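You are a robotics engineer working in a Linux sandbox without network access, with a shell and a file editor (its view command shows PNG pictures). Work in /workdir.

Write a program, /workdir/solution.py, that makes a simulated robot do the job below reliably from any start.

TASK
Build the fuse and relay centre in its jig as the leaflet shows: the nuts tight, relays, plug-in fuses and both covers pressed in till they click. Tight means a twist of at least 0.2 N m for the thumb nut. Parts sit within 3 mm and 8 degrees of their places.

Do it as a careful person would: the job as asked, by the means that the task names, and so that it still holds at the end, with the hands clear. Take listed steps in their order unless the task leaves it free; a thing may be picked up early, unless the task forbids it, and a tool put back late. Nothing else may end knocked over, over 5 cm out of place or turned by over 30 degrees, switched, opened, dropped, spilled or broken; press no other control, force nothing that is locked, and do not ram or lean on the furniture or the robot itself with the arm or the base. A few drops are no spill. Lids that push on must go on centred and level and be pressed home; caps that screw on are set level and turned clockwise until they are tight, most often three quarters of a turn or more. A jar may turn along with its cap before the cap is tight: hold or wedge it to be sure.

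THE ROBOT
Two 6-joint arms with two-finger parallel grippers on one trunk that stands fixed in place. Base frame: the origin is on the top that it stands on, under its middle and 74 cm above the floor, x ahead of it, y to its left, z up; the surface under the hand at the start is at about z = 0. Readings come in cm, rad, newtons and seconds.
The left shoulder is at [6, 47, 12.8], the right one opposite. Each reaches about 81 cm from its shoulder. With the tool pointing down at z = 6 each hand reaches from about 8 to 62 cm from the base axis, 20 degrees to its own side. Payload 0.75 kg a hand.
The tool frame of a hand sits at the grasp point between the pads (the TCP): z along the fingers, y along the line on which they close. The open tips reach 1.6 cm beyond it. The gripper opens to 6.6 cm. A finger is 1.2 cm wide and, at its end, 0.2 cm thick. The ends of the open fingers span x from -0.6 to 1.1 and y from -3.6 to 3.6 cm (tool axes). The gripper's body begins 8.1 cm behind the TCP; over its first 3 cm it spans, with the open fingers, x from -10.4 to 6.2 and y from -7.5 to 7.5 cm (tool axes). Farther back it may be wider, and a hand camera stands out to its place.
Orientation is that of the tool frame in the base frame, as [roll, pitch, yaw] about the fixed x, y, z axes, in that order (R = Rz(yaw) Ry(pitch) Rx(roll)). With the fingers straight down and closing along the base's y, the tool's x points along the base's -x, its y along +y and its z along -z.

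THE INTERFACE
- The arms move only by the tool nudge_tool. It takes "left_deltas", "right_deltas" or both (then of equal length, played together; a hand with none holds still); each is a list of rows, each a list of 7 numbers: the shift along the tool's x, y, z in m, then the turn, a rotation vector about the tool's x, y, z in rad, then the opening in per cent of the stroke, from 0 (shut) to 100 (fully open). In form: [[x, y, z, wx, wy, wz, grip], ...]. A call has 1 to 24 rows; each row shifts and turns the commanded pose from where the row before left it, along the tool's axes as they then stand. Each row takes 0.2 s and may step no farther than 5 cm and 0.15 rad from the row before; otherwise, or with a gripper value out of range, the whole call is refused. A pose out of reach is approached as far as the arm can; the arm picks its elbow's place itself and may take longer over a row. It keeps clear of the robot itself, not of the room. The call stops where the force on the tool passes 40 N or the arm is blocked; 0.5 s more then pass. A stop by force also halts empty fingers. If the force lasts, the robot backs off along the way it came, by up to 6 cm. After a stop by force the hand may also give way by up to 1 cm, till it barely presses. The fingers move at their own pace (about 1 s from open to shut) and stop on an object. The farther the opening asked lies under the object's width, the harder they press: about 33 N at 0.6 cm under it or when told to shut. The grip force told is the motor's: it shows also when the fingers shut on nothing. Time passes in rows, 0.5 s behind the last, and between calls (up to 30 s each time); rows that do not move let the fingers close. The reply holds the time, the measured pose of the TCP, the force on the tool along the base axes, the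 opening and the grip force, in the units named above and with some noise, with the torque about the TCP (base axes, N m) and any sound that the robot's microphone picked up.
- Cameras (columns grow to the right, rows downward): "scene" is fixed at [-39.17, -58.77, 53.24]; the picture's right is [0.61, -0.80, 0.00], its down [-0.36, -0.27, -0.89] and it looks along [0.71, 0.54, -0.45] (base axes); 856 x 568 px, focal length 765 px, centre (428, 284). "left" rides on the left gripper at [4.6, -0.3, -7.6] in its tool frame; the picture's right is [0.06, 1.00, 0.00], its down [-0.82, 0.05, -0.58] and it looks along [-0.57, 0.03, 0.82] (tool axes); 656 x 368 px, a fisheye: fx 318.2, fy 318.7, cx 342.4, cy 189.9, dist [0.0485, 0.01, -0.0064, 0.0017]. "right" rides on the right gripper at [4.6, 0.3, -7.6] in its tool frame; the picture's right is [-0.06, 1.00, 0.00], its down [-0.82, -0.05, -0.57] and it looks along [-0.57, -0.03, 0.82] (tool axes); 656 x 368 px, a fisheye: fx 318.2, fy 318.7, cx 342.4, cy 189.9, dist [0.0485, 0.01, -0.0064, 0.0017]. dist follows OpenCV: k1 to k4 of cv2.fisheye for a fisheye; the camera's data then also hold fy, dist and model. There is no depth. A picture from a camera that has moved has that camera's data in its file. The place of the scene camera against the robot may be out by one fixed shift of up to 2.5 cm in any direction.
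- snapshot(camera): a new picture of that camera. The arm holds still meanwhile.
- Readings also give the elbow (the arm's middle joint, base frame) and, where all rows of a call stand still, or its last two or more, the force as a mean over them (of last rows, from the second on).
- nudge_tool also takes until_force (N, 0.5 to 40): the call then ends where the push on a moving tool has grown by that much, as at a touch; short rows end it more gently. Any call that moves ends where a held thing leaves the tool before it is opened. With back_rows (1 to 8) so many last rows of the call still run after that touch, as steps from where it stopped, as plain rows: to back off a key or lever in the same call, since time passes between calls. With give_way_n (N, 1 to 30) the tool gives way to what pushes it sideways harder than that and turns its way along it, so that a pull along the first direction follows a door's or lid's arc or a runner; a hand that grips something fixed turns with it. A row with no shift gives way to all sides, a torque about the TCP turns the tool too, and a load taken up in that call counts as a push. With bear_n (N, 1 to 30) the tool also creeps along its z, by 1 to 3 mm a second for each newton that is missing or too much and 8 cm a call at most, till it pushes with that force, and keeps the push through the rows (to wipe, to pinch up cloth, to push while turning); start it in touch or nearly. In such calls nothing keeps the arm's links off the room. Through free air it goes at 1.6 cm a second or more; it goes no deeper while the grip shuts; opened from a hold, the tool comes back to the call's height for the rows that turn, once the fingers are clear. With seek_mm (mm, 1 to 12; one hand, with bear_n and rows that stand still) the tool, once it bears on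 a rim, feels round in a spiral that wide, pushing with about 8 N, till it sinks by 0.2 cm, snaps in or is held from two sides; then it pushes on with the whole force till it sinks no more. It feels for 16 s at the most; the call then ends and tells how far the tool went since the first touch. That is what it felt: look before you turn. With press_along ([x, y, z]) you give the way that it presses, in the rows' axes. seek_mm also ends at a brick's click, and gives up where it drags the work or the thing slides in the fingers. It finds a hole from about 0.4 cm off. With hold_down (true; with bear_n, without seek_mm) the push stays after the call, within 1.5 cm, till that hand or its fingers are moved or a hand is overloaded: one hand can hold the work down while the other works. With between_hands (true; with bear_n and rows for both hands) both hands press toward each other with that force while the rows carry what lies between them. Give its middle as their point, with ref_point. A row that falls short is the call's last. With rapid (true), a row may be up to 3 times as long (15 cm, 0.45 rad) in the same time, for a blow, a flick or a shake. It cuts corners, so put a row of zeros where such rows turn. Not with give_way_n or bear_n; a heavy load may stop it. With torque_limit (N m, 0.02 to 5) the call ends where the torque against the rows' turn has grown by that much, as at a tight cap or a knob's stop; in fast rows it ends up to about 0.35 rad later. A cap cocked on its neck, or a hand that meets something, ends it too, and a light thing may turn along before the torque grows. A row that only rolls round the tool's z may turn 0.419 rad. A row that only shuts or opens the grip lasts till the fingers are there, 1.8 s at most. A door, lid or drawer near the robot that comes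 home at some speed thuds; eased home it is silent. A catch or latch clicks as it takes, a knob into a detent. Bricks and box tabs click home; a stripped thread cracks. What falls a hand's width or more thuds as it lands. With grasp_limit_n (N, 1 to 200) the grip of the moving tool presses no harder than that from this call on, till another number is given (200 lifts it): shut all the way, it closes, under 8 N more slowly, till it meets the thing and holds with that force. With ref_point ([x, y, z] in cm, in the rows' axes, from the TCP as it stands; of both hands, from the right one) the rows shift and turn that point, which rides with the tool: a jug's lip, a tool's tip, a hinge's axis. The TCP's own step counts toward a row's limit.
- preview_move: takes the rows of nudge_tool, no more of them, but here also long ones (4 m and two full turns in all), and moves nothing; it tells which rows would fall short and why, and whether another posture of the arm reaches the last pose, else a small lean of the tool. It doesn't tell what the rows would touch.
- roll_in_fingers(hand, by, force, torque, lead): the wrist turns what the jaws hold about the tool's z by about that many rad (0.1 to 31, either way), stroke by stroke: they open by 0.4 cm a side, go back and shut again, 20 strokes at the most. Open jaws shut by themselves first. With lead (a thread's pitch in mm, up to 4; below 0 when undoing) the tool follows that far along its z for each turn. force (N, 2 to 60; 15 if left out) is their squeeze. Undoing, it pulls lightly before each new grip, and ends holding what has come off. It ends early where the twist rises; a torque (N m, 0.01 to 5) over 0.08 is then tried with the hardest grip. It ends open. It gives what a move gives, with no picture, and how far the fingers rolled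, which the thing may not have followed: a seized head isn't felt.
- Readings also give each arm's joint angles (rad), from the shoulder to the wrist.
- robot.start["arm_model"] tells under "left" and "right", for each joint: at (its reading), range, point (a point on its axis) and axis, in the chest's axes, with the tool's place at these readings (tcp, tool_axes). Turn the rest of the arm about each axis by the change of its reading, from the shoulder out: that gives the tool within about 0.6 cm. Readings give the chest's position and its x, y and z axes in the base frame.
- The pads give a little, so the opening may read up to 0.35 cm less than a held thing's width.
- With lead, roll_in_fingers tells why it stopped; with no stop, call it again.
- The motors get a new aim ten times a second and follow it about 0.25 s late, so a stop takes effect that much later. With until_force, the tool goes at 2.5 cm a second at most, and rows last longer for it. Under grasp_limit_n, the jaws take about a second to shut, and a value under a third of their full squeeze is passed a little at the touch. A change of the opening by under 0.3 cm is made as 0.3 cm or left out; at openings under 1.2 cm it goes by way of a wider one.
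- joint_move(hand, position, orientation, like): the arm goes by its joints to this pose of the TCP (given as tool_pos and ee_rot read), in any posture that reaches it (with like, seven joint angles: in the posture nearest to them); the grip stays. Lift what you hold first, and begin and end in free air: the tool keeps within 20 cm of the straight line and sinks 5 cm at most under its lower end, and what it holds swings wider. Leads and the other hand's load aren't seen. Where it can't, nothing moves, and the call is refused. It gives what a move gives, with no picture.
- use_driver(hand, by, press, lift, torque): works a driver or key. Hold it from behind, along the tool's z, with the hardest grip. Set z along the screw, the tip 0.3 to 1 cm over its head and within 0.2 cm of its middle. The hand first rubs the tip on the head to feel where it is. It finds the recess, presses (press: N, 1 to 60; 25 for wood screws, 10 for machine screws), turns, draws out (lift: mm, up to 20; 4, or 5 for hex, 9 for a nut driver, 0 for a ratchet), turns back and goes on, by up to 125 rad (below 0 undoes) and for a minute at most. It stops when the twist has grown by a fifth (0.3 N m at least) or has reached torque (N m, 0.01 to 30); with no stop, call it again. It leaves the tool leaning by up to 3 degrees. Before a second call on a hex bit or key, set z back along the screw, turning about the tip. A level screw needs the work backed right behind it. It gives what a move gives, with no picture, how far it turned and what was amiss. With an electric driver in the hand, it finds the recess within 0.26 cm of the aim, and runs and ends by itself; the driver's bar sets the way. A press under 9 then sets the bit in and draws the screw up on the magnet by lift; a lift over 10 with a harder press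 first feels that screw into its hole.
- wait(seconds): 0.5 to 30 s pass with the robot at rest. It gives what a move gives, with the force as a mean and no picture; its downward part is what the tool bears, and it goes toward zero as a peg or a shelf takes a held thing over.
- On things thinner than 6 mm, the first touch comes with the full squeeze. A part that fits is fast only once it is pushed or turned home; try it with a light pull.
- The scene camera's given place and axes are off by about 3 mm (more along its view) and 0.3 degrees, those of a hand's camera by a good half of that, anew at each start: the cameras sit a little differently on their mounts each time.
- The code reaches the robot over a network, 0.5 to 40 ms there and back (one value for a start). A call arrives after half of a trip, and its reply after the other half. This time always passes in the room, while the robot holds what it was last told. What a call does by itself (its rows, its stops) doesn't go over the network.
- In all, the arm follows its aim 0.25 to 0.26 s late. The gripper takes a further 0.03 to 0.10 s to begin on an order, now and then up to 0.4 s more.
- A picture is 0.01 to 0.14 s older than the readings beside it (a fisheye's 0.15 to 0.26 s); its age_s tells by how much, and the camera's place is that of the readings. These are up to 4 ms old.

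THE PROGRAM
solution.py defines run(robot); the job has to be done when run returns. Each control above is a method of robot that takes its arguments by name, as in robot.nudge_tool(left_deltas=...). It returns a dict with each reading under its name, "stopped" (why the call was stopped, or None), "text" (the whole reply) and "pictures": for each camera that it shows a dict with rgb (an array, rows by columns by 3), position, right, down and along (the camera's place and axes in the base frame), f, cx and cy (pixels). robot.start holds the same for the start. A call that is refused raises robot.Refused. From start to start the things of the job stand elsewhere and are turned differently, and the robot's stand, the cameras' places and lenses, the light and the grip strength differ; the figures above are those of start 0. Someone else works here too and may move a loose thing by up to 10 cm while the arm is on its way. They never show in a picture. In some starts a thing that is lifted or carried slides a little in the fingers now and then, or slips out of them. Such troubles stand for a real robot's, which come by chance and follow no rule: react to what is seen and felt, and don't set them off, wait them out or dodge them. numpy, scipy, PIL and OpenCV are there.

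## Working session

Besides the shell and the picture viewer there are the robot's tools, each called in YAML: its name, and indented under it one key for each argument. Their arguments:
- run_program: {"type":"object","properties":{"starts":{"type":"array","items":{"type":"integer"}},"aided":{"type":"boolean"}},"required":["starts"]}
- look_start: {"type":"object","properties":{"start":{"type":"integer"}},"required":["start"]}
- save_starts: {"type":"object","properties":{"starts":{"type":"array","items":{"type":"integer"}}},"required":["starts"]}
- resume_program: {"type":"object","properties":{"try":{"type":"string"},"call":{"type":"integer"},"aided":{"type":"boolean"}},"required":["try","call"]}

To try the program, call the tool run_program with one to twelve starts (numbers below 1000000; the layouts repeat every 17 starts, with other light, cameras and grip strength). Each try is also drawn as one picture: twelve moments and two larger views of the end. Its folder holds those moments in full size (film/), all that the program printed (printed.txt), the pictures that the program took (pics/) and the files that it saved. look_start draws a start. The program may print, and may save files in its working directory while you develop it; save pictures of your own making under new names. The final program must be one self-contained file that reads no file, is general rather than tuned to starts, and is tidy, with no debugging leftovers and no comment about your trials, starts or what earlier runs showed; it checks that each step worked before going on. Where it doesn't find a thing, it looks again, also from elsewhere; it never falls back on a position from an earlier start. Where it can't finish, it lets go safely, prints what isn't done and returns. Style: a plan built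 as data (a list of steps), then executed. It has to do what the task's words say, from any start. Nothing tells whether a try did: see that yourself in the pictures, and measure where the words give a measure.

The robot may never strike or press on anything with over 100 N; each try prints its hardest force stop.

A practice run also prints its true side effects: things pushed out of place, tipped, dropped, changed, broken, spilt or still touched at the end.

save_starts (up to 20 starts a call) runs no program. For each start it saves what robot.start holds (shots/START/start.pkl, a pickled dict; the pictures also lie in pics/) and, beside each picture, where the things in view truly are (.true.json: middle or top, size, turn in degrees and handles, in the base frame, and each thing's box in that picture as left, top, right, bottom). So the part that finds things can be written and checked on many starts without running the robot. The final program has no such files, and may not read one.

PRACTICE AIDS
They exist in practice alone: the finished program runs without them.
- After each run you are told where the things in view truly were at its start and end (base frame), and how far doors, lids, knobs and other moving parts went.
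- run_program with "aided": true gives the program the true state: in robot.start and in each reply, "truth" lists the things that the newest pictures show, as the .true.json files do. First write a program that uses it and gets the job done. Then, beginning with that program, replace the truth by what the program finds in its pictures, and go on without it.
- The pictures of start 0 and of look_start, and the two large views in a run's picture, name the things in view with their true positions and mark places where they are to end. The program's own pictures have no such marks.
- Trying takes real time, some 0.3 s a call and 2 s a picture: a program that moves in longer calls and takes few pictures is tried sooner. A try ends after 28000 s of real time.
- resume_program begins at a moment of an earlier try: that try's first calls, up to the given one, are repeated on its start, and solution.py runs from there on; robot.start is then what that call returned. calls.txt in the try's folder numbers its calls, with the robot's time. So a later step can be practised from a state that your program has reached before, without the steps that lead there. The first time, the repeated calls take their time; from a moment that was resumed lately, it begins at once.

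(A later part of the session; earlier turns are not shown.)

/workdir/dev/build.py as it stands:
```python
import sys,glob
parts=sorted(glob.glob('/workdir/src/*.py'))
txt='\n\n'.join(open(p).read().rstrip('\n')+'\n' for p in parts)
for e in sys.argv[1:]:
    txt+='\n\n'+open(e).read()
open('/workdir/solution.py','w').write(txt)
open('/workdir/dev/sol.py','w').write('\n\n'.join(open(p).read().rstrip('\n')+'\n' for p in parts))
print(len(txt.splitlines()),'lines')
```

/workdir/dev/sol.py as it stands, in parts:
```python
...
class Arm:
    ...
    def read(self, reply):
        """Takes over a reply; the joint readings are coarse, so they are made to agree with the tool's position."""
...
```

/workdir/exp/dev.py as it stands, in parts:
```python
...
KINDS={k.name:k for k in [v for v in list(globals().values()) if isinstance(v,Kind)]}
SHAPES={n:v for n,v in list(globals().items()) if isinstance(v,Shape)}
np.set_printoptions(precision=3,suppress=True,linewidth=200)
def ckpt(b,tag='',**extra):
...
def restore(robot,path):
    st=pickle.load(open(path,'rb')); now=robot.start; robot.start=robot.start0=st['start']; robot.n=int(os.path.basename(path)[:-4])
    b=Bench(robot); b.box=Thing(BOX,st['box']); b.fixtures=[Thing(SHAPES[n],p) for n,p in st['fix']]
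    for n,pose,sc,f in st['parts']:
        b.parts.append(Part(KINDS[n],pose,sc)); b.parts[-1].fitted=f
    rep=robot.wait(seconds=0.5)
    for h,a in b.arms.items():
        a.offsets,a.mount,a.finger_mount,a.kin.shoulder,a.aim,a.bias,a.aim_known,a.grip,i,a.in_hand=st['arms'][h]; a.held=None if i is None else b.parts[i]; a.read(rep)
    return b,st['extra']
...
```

run_program:
  starts: [18,19,20,21,22,23,24,25,26]
  aided: true

```text
start 18: the program crashed; ended at 83 s after 51 calls; force stops 0; side effects: none; picture: runs/023_start18/film.png
truly, at the start (base frame, cm): copper busbar middle [21.3, 14.4, 1.3], turned -25.0 degrees; strip fuse middle [20.1, 32.0, 1.5], turned 87.0 degrees; strip fuse middle [31.4, 40.5, 0.7], turned -51.0 degrees; power relay middle [30.5, -25.2, 1.8], turned -77.0 degrees; power relay middle [42.7, -16.9, 1.3], turned -19.0 degrees; micro relay middle [11.8, -12.4, 0.8], turned 44.0 degrees; micro relay middle [39.5, -6.5, 1.1], turned 0.0 degrees; plug-in fuse middle [8.2, -28.0, 0.5], turned 48.0 degrees; plug-in fuse middle [38.0, -24.7, 1.0], turned -90.0 degrees; plug-in fuse middle [16.2, -28.1, 0.5], turned 51.0 degrees; plug-in fuse middle [42.3, -49.8, 0.5], turned 106.0 degrees; plug-in fuse middle [32.6, -50.6, 0.5], turned 15.0 degrees; plug-in fuse middle [11.6, -18.4, 0.5], turned 174.0 degrees; thumb nut middle [19.3, 0.0, 1.1], turned 174.0 degrees; thumb nut middle [36.8, 13.3, 1.2], turned 142.0 degrees; thumb nut middle [42.4, 9.0, 1.1], turned 37.0 degrees
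truly, at the end (base frame, cm): copper busbar middle [21.3, 14.4, 1.3], turned -25.0 degrees; strip fuse middle [20.1, 32.0, 1.5], turned 87.0 degrees; strip fuse middle [31.4, 40.5, 0.7], turned -51.0 degrees; power relay middle [30.5, -25.2, 1.8], turned -77.0 degrees; power relay middle [42.7, -16.9, 1.3], turned -19.0 degrees; micro relay middle [11.8, -12.4, 0.8], turned 44.0 degrees; micro relay middle [39.5, -6.5, 1.1], turned 0.0 degrees; plug-in fuse middle [8.2, -28.0, 0.5], turned 48.0 degrees; plug-in fuse middle [38.0, -24.7, 1.0], turned -90.0 degrees; plug-in fuse middle [16.2, -28.1, 0.5], turned 51.0 degrees; plug-in fuse middle [42.3, -49.8, 0.5], turned 106.0 degrees; plug-in fuse middle [32.6, -50.6, 0.5], turned 15.0 degrees; plug-in fuse middle [11.6, -18.4, 0.5], turned 174.0 degrees; thumb nut middle [19.3, 0.0, 1.1], turned 174.0 degrees; thumb nut middle [36.8, 13.3, 1.2], turned 142.0 degrees; thumb nut middle [42.4, 9.0, 1.1], turned 37.0 degrees
Traceback (most recent call last):
  File "solution.py", line 1478, in run
    robot=Rec(robot,True); b=Bench(robot); b.fixtures.append(Thing(WEDGE,shift(47,0))); unfold(b); calibrate_arms(b); ckpt(b,'calibrated')
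                                                                                                                      ~~~~^^^^^^^^^^^^^^^^
  File "solution.py", line 1456, in ckpt
    st={'start':r.start0,'box':b.box.pose if b.box else None,'fix':[([n for n,s in SHAPES.items() if s is t.shape][0],t.pose) for t in b.fixtures],
                                                                     ~~~~~~~~~~~~~~~~~~~~~~~~~~~~~~~~~~~~~~~~~~~~~^^^
IndexError: list index out of range

start 19: the program crashed; ended at 82 s after 51 calls; force stops 0; side effects: none; picture: runs/023_start19/film.png
truly, at the start (base frame, cm): copper busbar middle [26.4, 41.2, 1.5], turned -67.0 degrees; strip fuse middle [17.9, 2.1, 0.7], turned 127.0 degrees; strip fuse middle [25.8, 28.7, 1.5], turned 87.0 degrees; power relay middle [39.6, -14.0, 1.8], turned 0.0 degrees; power relay middle [7.7, -20.9, 1.3], turned -67.0 degrees; micro relay middle [24.0, -40.4, 0.8], turned -49.0 degrees; micro relay middle [15.7, -8.5, 0.8], turned 44.0 degrees; plug-in fuse middle [8.6, -30.3, 0.5], turned 154.0 degrees; plug-in fuse middle [19.9, -35.2, 1.7], turned 180.0 degrees; plug-in fuse middle [40.8, -0.7, 0.5], turned 83.0 degrees; plug-in fuse middle [15.1, -14.3, 0.5], turned -134.0 degrees; plug-in fuse middle [37.2, -42.3, 0.5], turned -95.0 degrees; plug-in fuse middle [31.3, -42.9, 0.5], turned -35.0 degrees; thumb nut middle [3.1, 14.7, 1.1], turned -41.0 degrees; thumb nut middle [42.0, 16.6, 1.1], turned 16.0 degrees; thumb nut middle [31.1, 23.4, 1.2], turned -174.0 degrees
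truly, at the end (base frame, cm): copper busbar middle [26.4, 41.2, 1.5], turned -67.0 degrees; strip fuse middle [17.9, 2.1, 0.7], turned 127.0 degrees; strip fuse middle [25.8, 28.7, 1.5], turned 87.0 degrees; power relay middle [39.6, -14.0, 1.8], turned 0.0 degrees; power relay middle [7.7, -20.9, 1.3], turned -67.0 degrees; micro relay middle [24.0, -40.4, 0.8], turned -49.0 degrees; micro relay middle [15.7, -8.5, 0.8], turned 44.0 degrees; plug-in fuse middle [8.6, -30.3, 0.5], turned 154.0 degrees; plug-in fuse middle [19.9, -35.2, 1.7], turned 180.0 degrees; plug-in fuse middle [40.8, -0.7, 0.5], turned 83.0 degrees; plug-in fuse middle [15.1, -14.3, 0.5], turned -134.0 degrees; plug-in fuse middle [37.2, -42.3, 0.5], turned -95.0 degrees; plug-in fuse middle [31.3, -42.9, 0.5], turned -35.0 degrees; thumb nut middle [3.1, 14.7, 1.1], turned -41.0 degrees; thumb nut middle [42.0, 16.6, 1.1], turned 16.0 degrees; thumb nut middle [31.1, 23.4, 1.2], turned -174.0 degrees
Traceback (most recent call last):
  File "solution.py", line 1478, in run
    robot=Rec(robot,True); b=Bench(robot); b.fixtures.append(Thing(WEDGE,shift(47,0))); unfold(b); calibrate_arms(b); ckpt(b,'calibrated')
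                                                                                                                      ~~~~^^^^^^^^^^^^^^^^
  File "solution.py", line 1456, in ckpt
    st={'start':r.start0,'box':b.box.pose if b.box else None,'fix':[([n for n,s in SHAPES.items() if s is t.shape][0],t.pose) for t in b.fixtures],
                                                                     ~~~~~~~~~~~~~~~~~~~~~~~~~~~~~~~~~~~~~~~~~~~~~^^^
IndexError: list index out of range

start 20: the program crashed; ended at 83 s after 51 calls; force stops 0; side effects: none; picture: runs/023_start20/film.png
truly, at the start (base frame, cm): copper busbar middle [26.1, 40.2, 1.5], turned 147.0 degrees; strip fuse middle [18.4, 30.0, 0.7], turned -97.0 degrees; strip fuse middle [44.3, 35.3, 0.8], turned 12.0 degrees; power relay middle [7.9, -7.8, 1.3], turned -58.0 degrees; power relay middle [14.8, -0.5, 1.3], turned -152.0 degrees; micro relay middle [35.5, -41.7, 0.8], turned -167.0 degrees; micro relay middle [1.6, -22.9, 0.8], turned 91.0 degrees; plug-in fuse middle [13.1, -15.9, 0.5], turned 38.0 degrees; plug-in fuse middle [19.0, -16.1, 0.5], turned -129.0 degrees; plug-in fuse middle [42.6, -15.1, 0.5], turned 137.0 degrees; plug-in fuse middle [12.2, -23.8, 0.5], turned -144.0 degrees; plug-in fuse middle [44.2, -5.9, 0.5], turned 37.0 degrees; plug-in fuse middle [10.7, -31.7, 0.5], turned -125.0 degrees; thumb nut middle [21.5, 20.6, 1.2], turned -155.0 degrees; thumb nut middle [16.9, 10.3, 1.1], turned 46.0 degrees; thumb nut middle [43.0, 14.7, 1.1], turned -47.0 degrees
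truly, at the end (base frame, cm): copper busbar middle [26.1, 40.2, 1.5], turned 147.0 degrees; strip fuse middle [18.4, 30.0, 0.7], turned -97.0 degrees; strip fuse middle [44.3, 35.3, 0.8], turned 12.0 degrees; power relay middle [7.9, -7.8, 1.3], turned -58.0 degrees; power relay middle [14.8, -0.5, 1.3], turned -152.0 degrees; micro relay middle [35.5, -41.7, 0.8], turned -167.0 degrees; micro relay middle [1.6, -22.9, 0.8], turned 91.0 degrees; plug-in fuse middle [13.1, -15.9, 0.5], turned 38.0 degrees; plug-in fuse middle [19.0, -16.1, 0.5], turned -129.0 degrees; plug-in fuse middle [42.6, -15.1, 0.5], turned 137.0 degrees; plug-in fuse middle [12.2, -23.8, 0.5], turned -144.0 degrees; plug-in fuse middle [44.2, -5.9, 0.5], turned 37.0 degrees; plug-in fuse middle [10.7, -31.7, 0.5], turned -125.0 degrees; thumb nut middle [21.5, 20.6, 1.2], turned -155.0 degrees; thumb nut middle [16.9, 10.3, 1.1], turned 46.0 degrees; thumb nut middle [43.0, 14.7, 1.1], turned -47.0 degrees
Traceback (most recent call last):
  File "solution.py", line 1478, in run
    robot=Rec(robot,True); b=Bench(robot); b.fixtures.append(Thing(WEDGE,shift(47,0))); unfold(b); calibrate_arms(b); ckpt(b,'calibrated')
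                                                                                                                      ~~~~^^^^^^^^^^^^^^^^
  File "solution.py", line 1456, in ckpt
    st={'start':r.start0,'box':b.box.pose if b.box else None,'fix':[([n for n,s in SHAPES.items() if s is t.shape][0],t.pose) for t in b.fixtures],
                                                                     ~~~~~~~~~~~~~~~~~~~~~~~~~~~~~~~~~~~~~~~~~~~~~^^^
IndexError: list index out of range

start 21: the program crashed; ended at 83 s after 51 calls; force stops 0; side effects: none; picture: runs/023_start21/film.png
truly, at the start (base frame, cm): copper busbar middle [20.2, 40.6, 0.7], turned -109.0 degrees; strip fuse middle [45.9, 33.9, 0.7], turned -149.0 degrees; strip fuse middle [13.7, 31.0, 0.7], turned 172.0 degrees; power relay middle [40.8, -16.8, 1.3], turned -68.0 degrees; power relay middle [20.1, -17.8, 1.3], turned 66.0 degrees; micro relay middle [19.4, -22.2, 0.8], turned 168.0 degrees; micro relay middle [14.5, 0.5, 0.8], turned 50.0 degrees; plug-in fuse middle [26.9, -54.7, 0.5], turned -27.0 degrees; plug-in fuse middle [8.6, -16.1, 0.5], turned -175.0 degrees; plug-in fuse middle [20.6, -9.8, 0.5], turned -125.0 degrees; plug-in fuse middle [15.9, -27.3, 0.5], turned -106.0 degrees; plug-in fuse middle [14.5, -36.4, 0.5], turned -83.0 degrees; plug-in fuse middle [27.7, -27.8, 0.5], turned -151.0 degrees; thumb nut middle [55.5, 18.2, 1.1], turned -11.0 degrees; thumb nut middle [21.8, 29.3, 1.9], turned -166.0 degrees; thumb nut middle [15.9, 8.4, 1.1], turned 163.0 degrees
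truly, at the end (base frame, cm): copper busbar middle [20.2, 40.6, 0.7], turned -109.0 degrees; strip fuse middle [45.9, 33.9, 0.7], turned -149.0 degrees; strip fuse middle [13.7, 31.0, 0.7], turned 172.0 degrees; power relay middle [40.8, -16.8, 1.3], turned -68.0 degrees; power relay middle [20.1, -17.8, 1.3], turned 66.0 degrees; micro relay middle [19.4, -22.2, 0.8], turned 168.0 degrees; micro relay middle [14.5, 0.5, 0.8], turned 50.0 degrees; plug-in fuse middle [26.9, -54.7, 0.5], turned -27.0 degrees; plug-in fuse middle [8.6, -16.1, 0.5], turned -175.0 degrees; plug-in fuse middle [20.6, -9.8, 0.5], turned -125.0 degrees; plug-in fuse middle [15.9, -27.3, 0.5], turned -106.0 degrees; plug-in fuse middle [14.5, -36.4, 0.5], turned -83.0 degrees; plug-in fuse middle [27.7, -27.8, 0.5], turned -151.0 degrees; thumb nut middle [55.5, 18.2, 1.1], turned -11.0 degrees; thumb nut middle [21.8, 29.3, 1.9], turned -166.0 degrees; thumb nut middle [15.9, 8.4, 1.1], turned 163.0 degrees
Traceback (most recent call last):
  File "solution.py", line 1478, in run
    robot=Rec(robot,True); b=Bench(robot); b.fixtures.append(Thing(WEDGE,shift(47,0))); unfold(b); calibrate_arms(b); ckpt(b,'calibrated')
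                                                                                                                      ~~~~^^^^^^^^^^^^^^^^
  File "solution.py", line 1456, in ckpt
    st={'start':r.start0,'box':b.box.pose if b.box else None,'fix':[([n for n,s in SHAPES.items() if s is t.shape][0],t.pose) for t in b.fixtures],
                                                                     ~~~~~~~~~~~~~~~~~~~~~~~~~~~~~~~~~~~~~~~~~~~~~^^^
IndexError: list index out of range

start 22: the program crashed; ended at 84 s after 51 calls; force stops 0; side effects: none; picture: runs/023_start22/film.png
truly, at the start (base frame, cm): copper busbar middle [48.2, 30.6, 0.7], turned 135.0 degrees; strip fuse middle [25.6, 26.5, 1.7], turned -23.0 degrees; strip fuse middle [16.7, 19.6, 0.7], turned -3.0 degrees; power relay middle [14.4, 8.5, 1.3], turned -39.0 degrees; power relay middle [23.5, -39.7, 1.3], turned 144.0 degrees; micro relay middle [16.9, 0.5, 0.8], turned -72.0 degrees; micro relay middle [43.9, 8.0, 0.8], turned 28.0 degrees; plug-in fuse middle [12.3, -7.7, 0.5], turned -65.0 degrees; plug-in fuse middle [15.6, -25.4, 0.5], turned 105.0 degrees; plug-in fuse middle [46.9, -39.8, 0.5], turned -68.0 degrees; plug-in fuse middle [20.6, -15.3, 0.5], turned -45.0 degrees; plug-in fuse middle [43.7, -9.5, 0.5], turned 63.0 degrees; plug-in fuse middle [39.3, -2.3, 1.0], turned 0.0 degrees; thumb nut middle [36.8, 55.2, 1.1], turned 180.0 degrees; thumb nut middle [20.1, 50.7, 1.1], turned 113.0 degrees; thumb nut middle [11.6, 30.1, 1.1], turned -75.0 degrees
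truly, at the end (base frame, cm): copper busbar middle [48.2, 30.6, 0.7], turned 135.0 degrees; strip fuse middle [25.6, 26.5, 1.7], turned -23.0 degrees; strip fuse middle [16.7, 19.6, 0.7], turned -3.0 degrees; power relay middle [14.4, 8.5, 1.3], turned -39.0 degrees; power relay middle [23.5, -39.7, 1.3], turned 144.0 degrees; micro relay middle [16.9, 0.5, 0.8], turned -72.0 degrees; micro relay middle [43.9, 8.0, 0.8], turned 28.0 degrees; plug-in fuse middle [12.3, -7.7, 0.5], turned -65.0 degrees; plug-in fuse middle [15.6, -25.4, 0.5], turned 105.0 degrees; plug-in fuse middle [46.9, -39.8, 0.5], turned -68.0 degrees; plug-in fuse middle [20.6, -15.3, 0.5], turned -45.0 degrees; plug-in fuse middle [43.7, -9.5, 0.5], turned 63.0 degrees; plug-in fuse middle [39.3, -2.3, 1.0], turned 0.0 degrees; thumb nut middle [36.8, 55.2, 1.1], turned 180.0 degrees; thumb nut middle [20.1, 50.7, 1.1], turned 113.0 degrees; thumb nut middle [11.6, 30.1, 1.1], turned -75.0 degrees
Traceback (most recent call last):
  File "solution.py", line 1478, in run
    robot=Rec(robot,True); b=Bench(robot); b.fixtures.append(Thing(WEDGE,shift(47,0))); unfold(b); calibrate_arms(b); ckpt(b,'calibrated')
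                                                                                                                      ~~~~^^^^^^^^^^^^^^^^
  File "solution.py", line 1456, in ckpt
    st={'start':r.start0,'box':b.box.pose if b.box else None,'fix':[([n for n,s in SHAPES.items() if s is t.shape][0],t.pose) for t in b.fixtures],
                                                                     ~~~~~~~~~~~~~~~~~~~~~~~~~~~~~~~~~~~~~~~~~~~~~^^^
IndexError: list index out of range

start 23: the program crashed; ended at 83 s after 51 calls; force stops 0; side effects: none; picture: runs/023_start23/film.png
truly, at the start (base frame, cm): copper busbar middle [41.4, 12.2, 1.2], turned -170.0 degrees; strip fuse middle [39.3, 21.0, 1.6], turned 153.0 degrees; strip fuse middle [28.8, 34.9, 1.0], turned 172.0 degrees; power relay middle [2.5, -25.8, 1.3], turned -81.0 degrees; power relay middle [43.0, -50.8, 1.3], turned -76.0 degrees; micro relay middle [45.1, -23.4, 0.8], turned -55.0 degrees; micro relay middle [43.4, -5.6, 0.8], turned 96.0 degrees; plug-in fuse middle [17.7, -8.9, 0.5], turned 135.0 degrees; plug-in fuse middle [36.8, -27.4, 0.5], turned -173.0 degrees; plug-in fuse middle [23.1, -25.0, 0.9], turned -90.0 degrees; plug-in fuse middle [29.0, -25.1, 1.0], turned -90.0 degrees; plug-in fuse middle [34.8, -52.8, 0.5], turned 162.0 degrees; plug-in fuse middle [59.7, -50.6, 0.5], turned 130.0 degrees; thumb nut middle [18.3, 1.4, 1.1], turned 48.0 degrees; thumb nut middle [32.2, 26.7, 1.9], turned 86.0 degrees; thumb nut middle [9.6, -0.2, 1.1], turned -66.0 degrees
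truly, at the end (base frame, cm): copper busbar middle [41.4, 12.2, 1.2], turned -170.0 degrees; strip fuse middle [39.3, 21.0, 1.6], turned 153.0 degrees; strip fuse middle [28.8, 34.9, 1.0], turned 172.0 degrees; power relay middle [2.5, -25.8, 1.3], turned -81.0 degrees; power relay middle [43.0, -50.8, 1.3], turned -76.0 degrees; micro relay middle [45.1, -23.4, 0.8], turned -55.0 degrees; micro relay middle [43.4, -5.6, 0.8], turned 96.0 degrees; plug-in fuse middle [17.7, -8.9, 0.5], turned 135.0 degrees; plug-in fuse middle [36.8, -27.4, 0.5], turned -173.0 degrees; plug-in fuse middle [23.1, -25.0, 0.9], turned -90.0 degrees; plug-in fuse middle [29.0, -25.1, 1.0], turned -90.0 degrees; plug-in fuse middle [34.8, -52.8, 0.5], turned 162.0 degrees; plug-in fuse middle [59.7, -50.6, 0.5], turned 130.0 degrees; thumb nut middle [18.3, 1.4, 1.1], turned 48.0 degrees; thumb nut middle [32.2, 26.7, 1.9], turned 86.0 degrees; thumb nut middle [9.6, -0.2, 1.1], turned -66.0 degrees
Traceback (most recent call last):
  File "solution.py", line 1478, in run
    robot=Rec(robot,True); b=Bench(robot); b.fixtures.append(Thing(WEDGE,shift(47,0))); unfold(b); calibrate_arms(b); ckpt(b,'calibrated')
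                                                                                                                      ~~~~^^^^^^^^^^^^^^^^
  File "solution.py", line 1456, in ckpt
    st={'start':r.start0,'box':b.box.pose if b.box else None,'fix':[([n for n,s in SHAPES.items() if s is t.shape][0],t.pose) for t in b.fixtures],
                                                                     ~~~~~~~~~~~~~~~~~~~~~~~~~~~~~~~~~~~~~~~~~~~~~^^^
IndexError: list index out of range

start 24: the program crashed; ended at 84 s after 51 calls; force stops 0; side effects: none; picture: runs/023_start24/film.png
truly, at the start (base frame, cm): copper busbar middle [34.5, 35.4, 1.8], turned 1.0 degrees; strip fuse middle [41.7, 12.6, 0.7], turned -15.0 degrees; strip fuse middle [17.9, 6.3, 0.7], turned 76.0 degrees; power relay middle [21.6, -14.8, 1.8], turned 165.0 degrees; power relay middle [28.3, -53.4, 1.3], turned 44.0 degrees; micro relay middle [3.2, -26.9, 0.8], turned 145.0 degrees; micro relay middle [13.7, -15.4, 0.8], turned 86.0 degrees; plug-in fuse middle [15.1, -30.2, 0.5], turned 74.0 degrees; plug-in fuse middle [19.1, -22.8, 0.5], turned 174.0 degrees; plug-in fuse middle [17.0, -39.4, 0.5], turned -91.0 degrees; plug-in fuse middle [8.5, -14.7, 0.5], turned -42.0 degrees; plug-in fuse middle [47.2, -34.5, 0.5], turned -155.0 degrees; plug-in fuse middle [64.7, -32.4, 0.5], turned 92.0 degrees; thumb nut middle [9.7, 33.4, 1.1], turned 8.0 degrees; thumb nut middle [14.5, 23.8, 1.1], turned 116.0 degrees; thumb nut middle [44.9, 35.0, 1.9], turned -173.0 degrees
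truly, at the end (base frame, cm): copper busbar middle [34.5, 35.4, 1.8], turned 1.0 degrees; strip fuse middle [41.7, 12.6, 0.7], turned -15.0 degrees; strip fuse middle [17.9, 6.3, 0.7], turned 76.0 degrees; power relay middle [21.6, -14.8, 1.8], turned 165.0 degrees; power relay middle [28.3, -53.4, 1.3], turned 44.0 degrees; micro relay middle [3.2, -26.9, 0.8], turned 145.0 degrees; micro relay middle [13.7, -15.4, 0.8], turned 86.0 degrees; plug-in fuse middle [15.1, -30.2, 0.5], turned 74.0 degrees; plug-in fuse middle [19.1, -22.8, 0.5], turned 174.0 degrees; plug-in fuse middle [17.0, -39.4, 0.5], turned -91.0 degrees; plug-in fuse middle [8.5, -14.7, 0.5], turned -42.0 degrees; plug-in fuse middle [47.2, -34.5, 0.5], turned -155.0 degrees; plug-in fuse middle [64.7, -32.4, 0.5], turned 92.0 degrees; thumb nut middle [9.7, 33.4, 1.1], turned 8.0 degrees; thumb nut middle [14.5, 23.8, 1.1], turned 116.0 degrees; thumb nut middle [44.9, 35.0, 1.9], turned -173.0 degrees
Traceback (most recent call last):
  File "solution.py", line 1478, in run
    robot=Rec(robot,True); b=Bench(robot); b.fixtures.append(Thing(WEDGE,shift(47,0))); unfold(b); calibrate_arms(b); ckpt(b,'calibrated')
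                                                                                                                      ~~~~^^^^^^^^^^^^^^^^
  File "solution.py", line 1456, in ckpt
    st={'start':r.start0,'box':b.box.pose if b.box else None,'fix':[([n for n,s in SHAPES.items() if s is t.shape][0],t.pose) for t in b.fixtures],
                                                                     ~~~~~~~~~~~~~~~~~~~~~~~~~~~~~~~~~~~~~~~~~~~~~^^^
IndexError: list index out of range

start 25: the program crashed; ended at 84 s after 51 calls; force stops 0; side effects: none; picture: runs/023_start25/film.png
truly, at the start (base frame, cm): copper busbar middle [21.3, 16.8, 0.7], turned -104.0 degrees; strip fuse middle [17.7, 8.1, 0.7], turned -68.0 degrees; strip fuse middle [50.2, 23.9, 0.7], turned 3.0 degrees; power relay middle [10.3, -5.0, 1.3], turned -138.0 degrees; power relay middle [16.6, -17.3, 1.3], turned -175.0 degrees; micro relay middle [11.1, -34.8, 0.8], turned 60.0 degrees; micro relay middle [17.2, -1.5, 0.8], turned 114.0 degrees; plug-in fuse middle [7.3, -29.0, 0.5], turned -171.0 degrees; plug-in fuse middle [31.8, -47.1, 0.5], turned -178.0 degrees; plug-in fuse middle [64.4, -29.3, 0.5], turned 52.0 degrees; plug-in fuse middle [43.1, -17.3, 0.5], turned -66.0 degrees; plug-in fuse middle [25.6, -47.1, 0.5], turned 42.0 degrees; plug-in fuse middle [46.0, -5.1, 0.5], turned 137.0 degrees; thumb nut middle [16.7, 38.8, 1.1], turned 89.0 degrees; thumb nut middle [41.0, 23.2, 1.9], turned -96.0 degrees; thumb nut middle [12.1, 26.5, 1.1], turned 92.0 degrees
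truly, at the end (base frame, cm): copper busbar middle [21.3, 16.8, 0.7], turned -104.0 degrees; strip fuse middle [17.7, 8.1, 0.7], turned -68.0 degrees; strip fuse middle [50.2, 23.9, 0.7], turned 3.0 degrees; power relay middle [10.3, -5.0, 1.3], turned -138.0 degrees; power relay middle [16.6, -17.3, 1.3], turned -175.0 degrees; micro relay middle [11.1, -34.8, 0.8], turned 60.0 degrees; micro relay middle [17.2, -1.5, 0.8], turned 114.0 degrees; plug-in fuse middle [7.3, -29.0, 0.5], turned -171.0 degrees; plug-in fuse middle [31.8, -47.1, 0.5], turned -178.0 degrees; plug-in fuse middle [43.1, -17.3, 0.5], turned -66.0 degrees; plug-in fuse middle [25.6, -47.1, 0.5], turned 42.0 degrees; plug-in fuse middle [46.0, -5.1, 0.5], turned 137.0 degrees; thumb nut middle [16.7, 38.8, 1.1], turned 89.0 degrees; thumb nut middle [41.0, 23.2, 1.9], turned -96.0 degrees; thumb nut middle [12.1, 26.5, 1.1], turned 92.0 degrees; thumb nut middle [46.1, 4.4, 1.1], turned 19.0 degrees
Traceback (most recent call last):
  File "solution.py", line 1478, in run
    robot=Rec(robot,True); b=Bench(robot); b.fixtures.append(Thing(WEDGE,shift(47,0))); unfold(b); calibrate_arms(b); ckpt(b,'calibrated')
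                                                                                                                      ~~~~^^^^^^^^^^^^^^^^
  File "solution.py", line 1456, in ckpt
    st={'start':r.start0,'box':b.box.pose if b.box else None,'fix':[([n for n,s in SHAPES.items() if s is t.shape][0],t.pose) for t in b.fixtures],
                                                                     ~~~~~~~~~~~~~~~~~~~~~~~~~~~~~~~~~~~~~~~~~~~~~^^^
IndexError: list index out of range

start 26: the program crashed; ended at 85 s after 51 calls; force stops 0; side effects: none; picture: runs/023_start26/film.png
truly, at the start (base frame, cm): copper busbar middle [24.9, 23.2, 1.5], turned 13.0 degrees; strip fuse middle [25.4, 47.8, 0.7], turned -130.0 degrees; strip fuse middle [34.2, 26.5, 1.6], turned 147.0 degrees; power relay middle [21.0, -7.2, 1.7], turned 157.0 degrees; power relay middle [43.8, -37.9, 1.3], turned 168.0 degrees; micro relay middle [39.7, -9.4, 1.0], turned -48.0 degrees; micro relay middle [32.2, -17.4, 0.8], turned -174.0 degrees; plug-in fuse middle [23.0, -13.9, 1.3], turned -143.0 degrees; plug-in fuse middle [46.2, -24.6, 0.5], turned -24.0 degrees; plug-in fuse middle [39.1, -18.0, 0.5], turned 89.0 degrees; plug-in fuse middle [13.1, -7.0, 0.5], turned 162.0 degrees; plug-in fuse middle [13.8, -13.6, 0.5], turned -85.0 degrees; plug-in fuse middle [21.5, 0.4, 0.7], turned -145.0 degrees; thumb nut middle [12.2, 30.6, 1.1], turned 104.0 degrees; thumb nut middle [16.6, 25.4, 1.1], turned -40.0 degrees; thumb nut middle [17.9, 8.5, 1.1], turned 147.0 degrees
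truly, at the end (base frame, cm): copper busbar middle [24.9, 23.2, 1.5], turned 13.0 degrees; strip fuse middle [25.4, 47.8, 0.7], turned -130.0 degrees; strip fuse middle [34.2, 26.5, 1.6], turned 147.0 degrees; power relay middle [21.0, -7.2, 1.7], turned 157.0 degrees; power relay middle [43.8, -37.9, 1.3], turned 168.0 degrees; micro relay middle [39.7, -9.4, 1.0], turned -48.0 degrees; micro relay middle [32.2, -17.4, 0.8], turned -174.0 degrees; plug-in fuse middle [23.0, -13.9, 1.3], turned -143.0 degrees; plug-in fuse middle [46.2, -24.6, 0.5], turned -24.0 degrees; plug-in fuse middle [39.1, -18.0, 0.5], turned 89.0 degrees; plug-in fuse middle [13.1, -7.0, 0.5], turned 162.0 degrees; plug-in fuse middle [13.8, -13.6, 0.5], turned -85.0 degrees; plug-in fuse middle [21.5, 0.4, 0.7], turned -145.0 degrees; thumb nut middle [12.2, 30.6, 1.1], turned 104.0 degrees; thumb nut middle [16.6, 25.4, 1.1], turned -40.0 degrees; thumb nut middle [17.9, 8.5, 1.1], turned 147.0 degrees
Traceback (most recent call last):
  File "solution.py", line 1478, in run
    robot=Rec(robot,True); b=Bench(robot); b.fixtures.append(Thing(WEDGE,shift(47,0))); unfold(b); calibrate_arms(b); ckpt(b,'calibrated')
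                                                                                                                      ~~~~^^^^^^^^^^^^^^^^
  File "solution.py", line 1456, in ckpt
    st={'start':r.start0,'box':b.box.pose if b.box else None,'fix':[([n for n,s in SHAPES.items() if s is t.shape][0],t.pose) for t in b.fixtures],
                                                                     ~~~~~~~~~~~~~~~~~~~~~~~~~~~~~~~~~~~~~~~~~~~~~^^^
IndexError: list index out of range
```

```bash
cd /workdir; rm -rf runs/023_*; python3 - <<'E'
import re
s=open('exp/dev.py').read()
s=s.replace("SHAPES={n:v for n,v in list(globals().items()) if isinstance(v,Shape)}\n","")
s=s.replace("[n for n,s in SHAPES.items() if s is t.shape][0]","[n for n,s in globals().items() if s is t.shape][0]").replace("SHAPES[n]","globals()[n]")
open('exp/dev.py','w').write(s)
E
python3 dev/build.py exp/rec.py exp/dev.py exp/collect4.py
```

```text
1493 lines
```

run_program:
  starts: [18,19]
  aided: true

```text
start 18: the program ran to its end; ended at 392 s after 250 calls; force stops 0; side effects: none; picture: runs/024_start18/film.png
truly, at the start (base frame, cm): copper busbar middle [21.3, 14.4, 1.3], turned -25.0 degrees; strip fuse middle [20.1, 32.0, 1.5], turned 87.0 degrees; strip fuse middle [31.4, 40.5, 0.7], turned -51.0 degrees; power relay middle [30.5, -25.2, 1.8], turned -77.0 degrees; power relay middle [42.7, -16.9, 1.3], turned -19.0 degrees; micro relay middle [11.8, -12.4, 0.8], turned 44.0 degrees; micro relay middle [39.5, -6.5, 1.1], turned 0.0 degrees; plug-in fuse middle [8.2, -28.0, 0.5], turned 48.0 degrees; plug-in fuse middle [38.0, -24.7, 1.0], turned -90.0 degrees; plug-in fuse middle [16.2, -28.1, 0.5], turned 51.0 degrees; plug-in fuse middle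 [42.3, -49.8, 0.5], turned 106.0 degrees; plug-in fuse middle [32.6, -50.6, 0.5], turned 15.0 degrees; plug-in fuse middle [11.6, -18.4, 0.5], turned 174.0 degrees; thumb nut middle [19.3, 0.0, 1.1], turned 174.0 degrees; thumb nut middle [36.8, 13.3, 1.2], turned 142.0 degrees; thumb nut middle [42.4, 9.0, 1.1], turned 37.0 degrees
truly, at the end (base frame, cm): copper busbar middle [21.3, 14.4, 1.3], turned -25.0 degrees; strip fuse middle [20.1, 32.0, 1.5], turned 87.0 degrees; strip fuse middle [31.4, 40.5, 0.7], turned -51.0 degrees; power relay middle [30.5, -25.2, 1.8], turned -77.0 degrees; power relay middle [45.0, -11.4, 1.3], turned -21.0 degrees; micro relay middle [11.8, -12.4, 0.8], turned 44.0 degrees; micro relay middle [39.5, -6.5, 1.1], turned 0.0 degrees; plug-in fuse middle [8.2, -28.0, 0.5], turned 48.0 degrees; plug-in fuse middle [38.0, -24.7, 1.0], turned -90.0 degrees; plug-in fuse middle [16.2, -28.1, 0.5], turned 51.0 degrees; plug-in fuse middle [42.3, -49.8, 0.5], turned 106.0 degrees; plug-in fuse middle [32.6, -50.6, 0.5], turned 15.0 degrees; plug-in fuse middle [11.6, -18.4, 0.5], turned 174.0 degrees; thumb nut middle [19.3, 0.0, 1.1], turned 174.0 degrees; thumb nut middle [36.8, 13.3, 1.2], turned 142.0 degrees; thumb nut middle [42.4, 9.0, 1.1], turned 37.0 degrees
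CKPT 51 calibrated
trouble no free way thumb nut [19.3, 0.0, 1.1]

start 19: the program ran to its end; ended at 400 s after 262 calls; force stops 0; side effects: none; picture: runs/024_start19/film.png
truly, at the start (base frame, cm): copper busbar middle [26.4, 41.2, 1.5], turned -67.0 degrees; strip fuse middle [17.9, 2.1, 0.7], turned 127.0 degrees; strip fuse middle [25.8, 28.7, 1.5], turned 87.0 degrees; power relay middle [39.6, -14.0, 1.8], turned 0.0 degrees; power relay middle [7.7, -20.9, 1.3], turned -67.0 degrees; micro relay middle [24.0, -40.4, 0.8], turned -49.0 degrees; micro relay middle [15.7, -8.5, 0.8], turned 44.0 degrees; plug-in fuse middle [8.6, -30.3, 0.5], turned 154.0 degrees; plug-in fuse middle [19.9, -35.2, 1.7], turned 180.0 degrees; plug-in fuse middle [40.8, -0.7, 0.5], turned 83.0 degrees; plug-in fuse middle [15.1, -14.3, 0.5], turned -134.0 degrees; plug-in fuse middle [37.2, -42.3, 0.5], turned -95.0 degrees; plug-in fuse middle [31.3, -42.9, 0.5], turned -35.0 degrees; thumb nut middle [3.1, 14.7, 1.1], turned -41.0 degrees; thumb nut middle [42.0, 16.6, 1.1], turned 16.0 degrees; thumb nut middle [31.1, 23.4, 1.2], turned -174.0 degrees
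truly, at the end (base frame, cm): copper busbar middle [26.4, 41.2, 1.5], turned -67.0 degrees; strip fuse middle [17.9, 2.1, 0.7], turned 127.0 degrees; strip fuse middle [25.8, 28.7, 1.5], turned 87.0 degrees; power relay middle [39.6, -14.0, 1.8], turned 0.0 degrees; power relay middle [7.7, -20.9, 1.3], turned -67.0 degrees; micro relay middle [24.0, -40.4, 0.8], turned -49.0 degrees; micro relay middle [15.7, -8.5, 0.8], turned 44.0 degrees; plug-in fuse middle [8.6, -30.3, 0.5], turned 154.0 degrees; plug-in fuse middle [19.9, -35.2, 1.7], turned 180.0 degrees; plug-in fuse middle [40.8, -0.7, 0.5], turned 83.0 degrees; plug-in fuse middle [15.1, -14.3, 0.5], turned -134.0 degrees; plug-in fuse middle [37.2, -42.3, 0.5], turned -95.0 degrees; plug-in fuse middle [31.3, -42.9, 0.5], turned -35.0 degrees; thumb nut middle [3.1, 14.7, 1.1], turned -41.0 degrees; thumb nut middle [45.4, 8.7, 1.1], turned 11.0 degrees; thumb nut middle [31.1, 23.4, 1.2], turned -174.0 degrees
CKPT 51 calibrated
```

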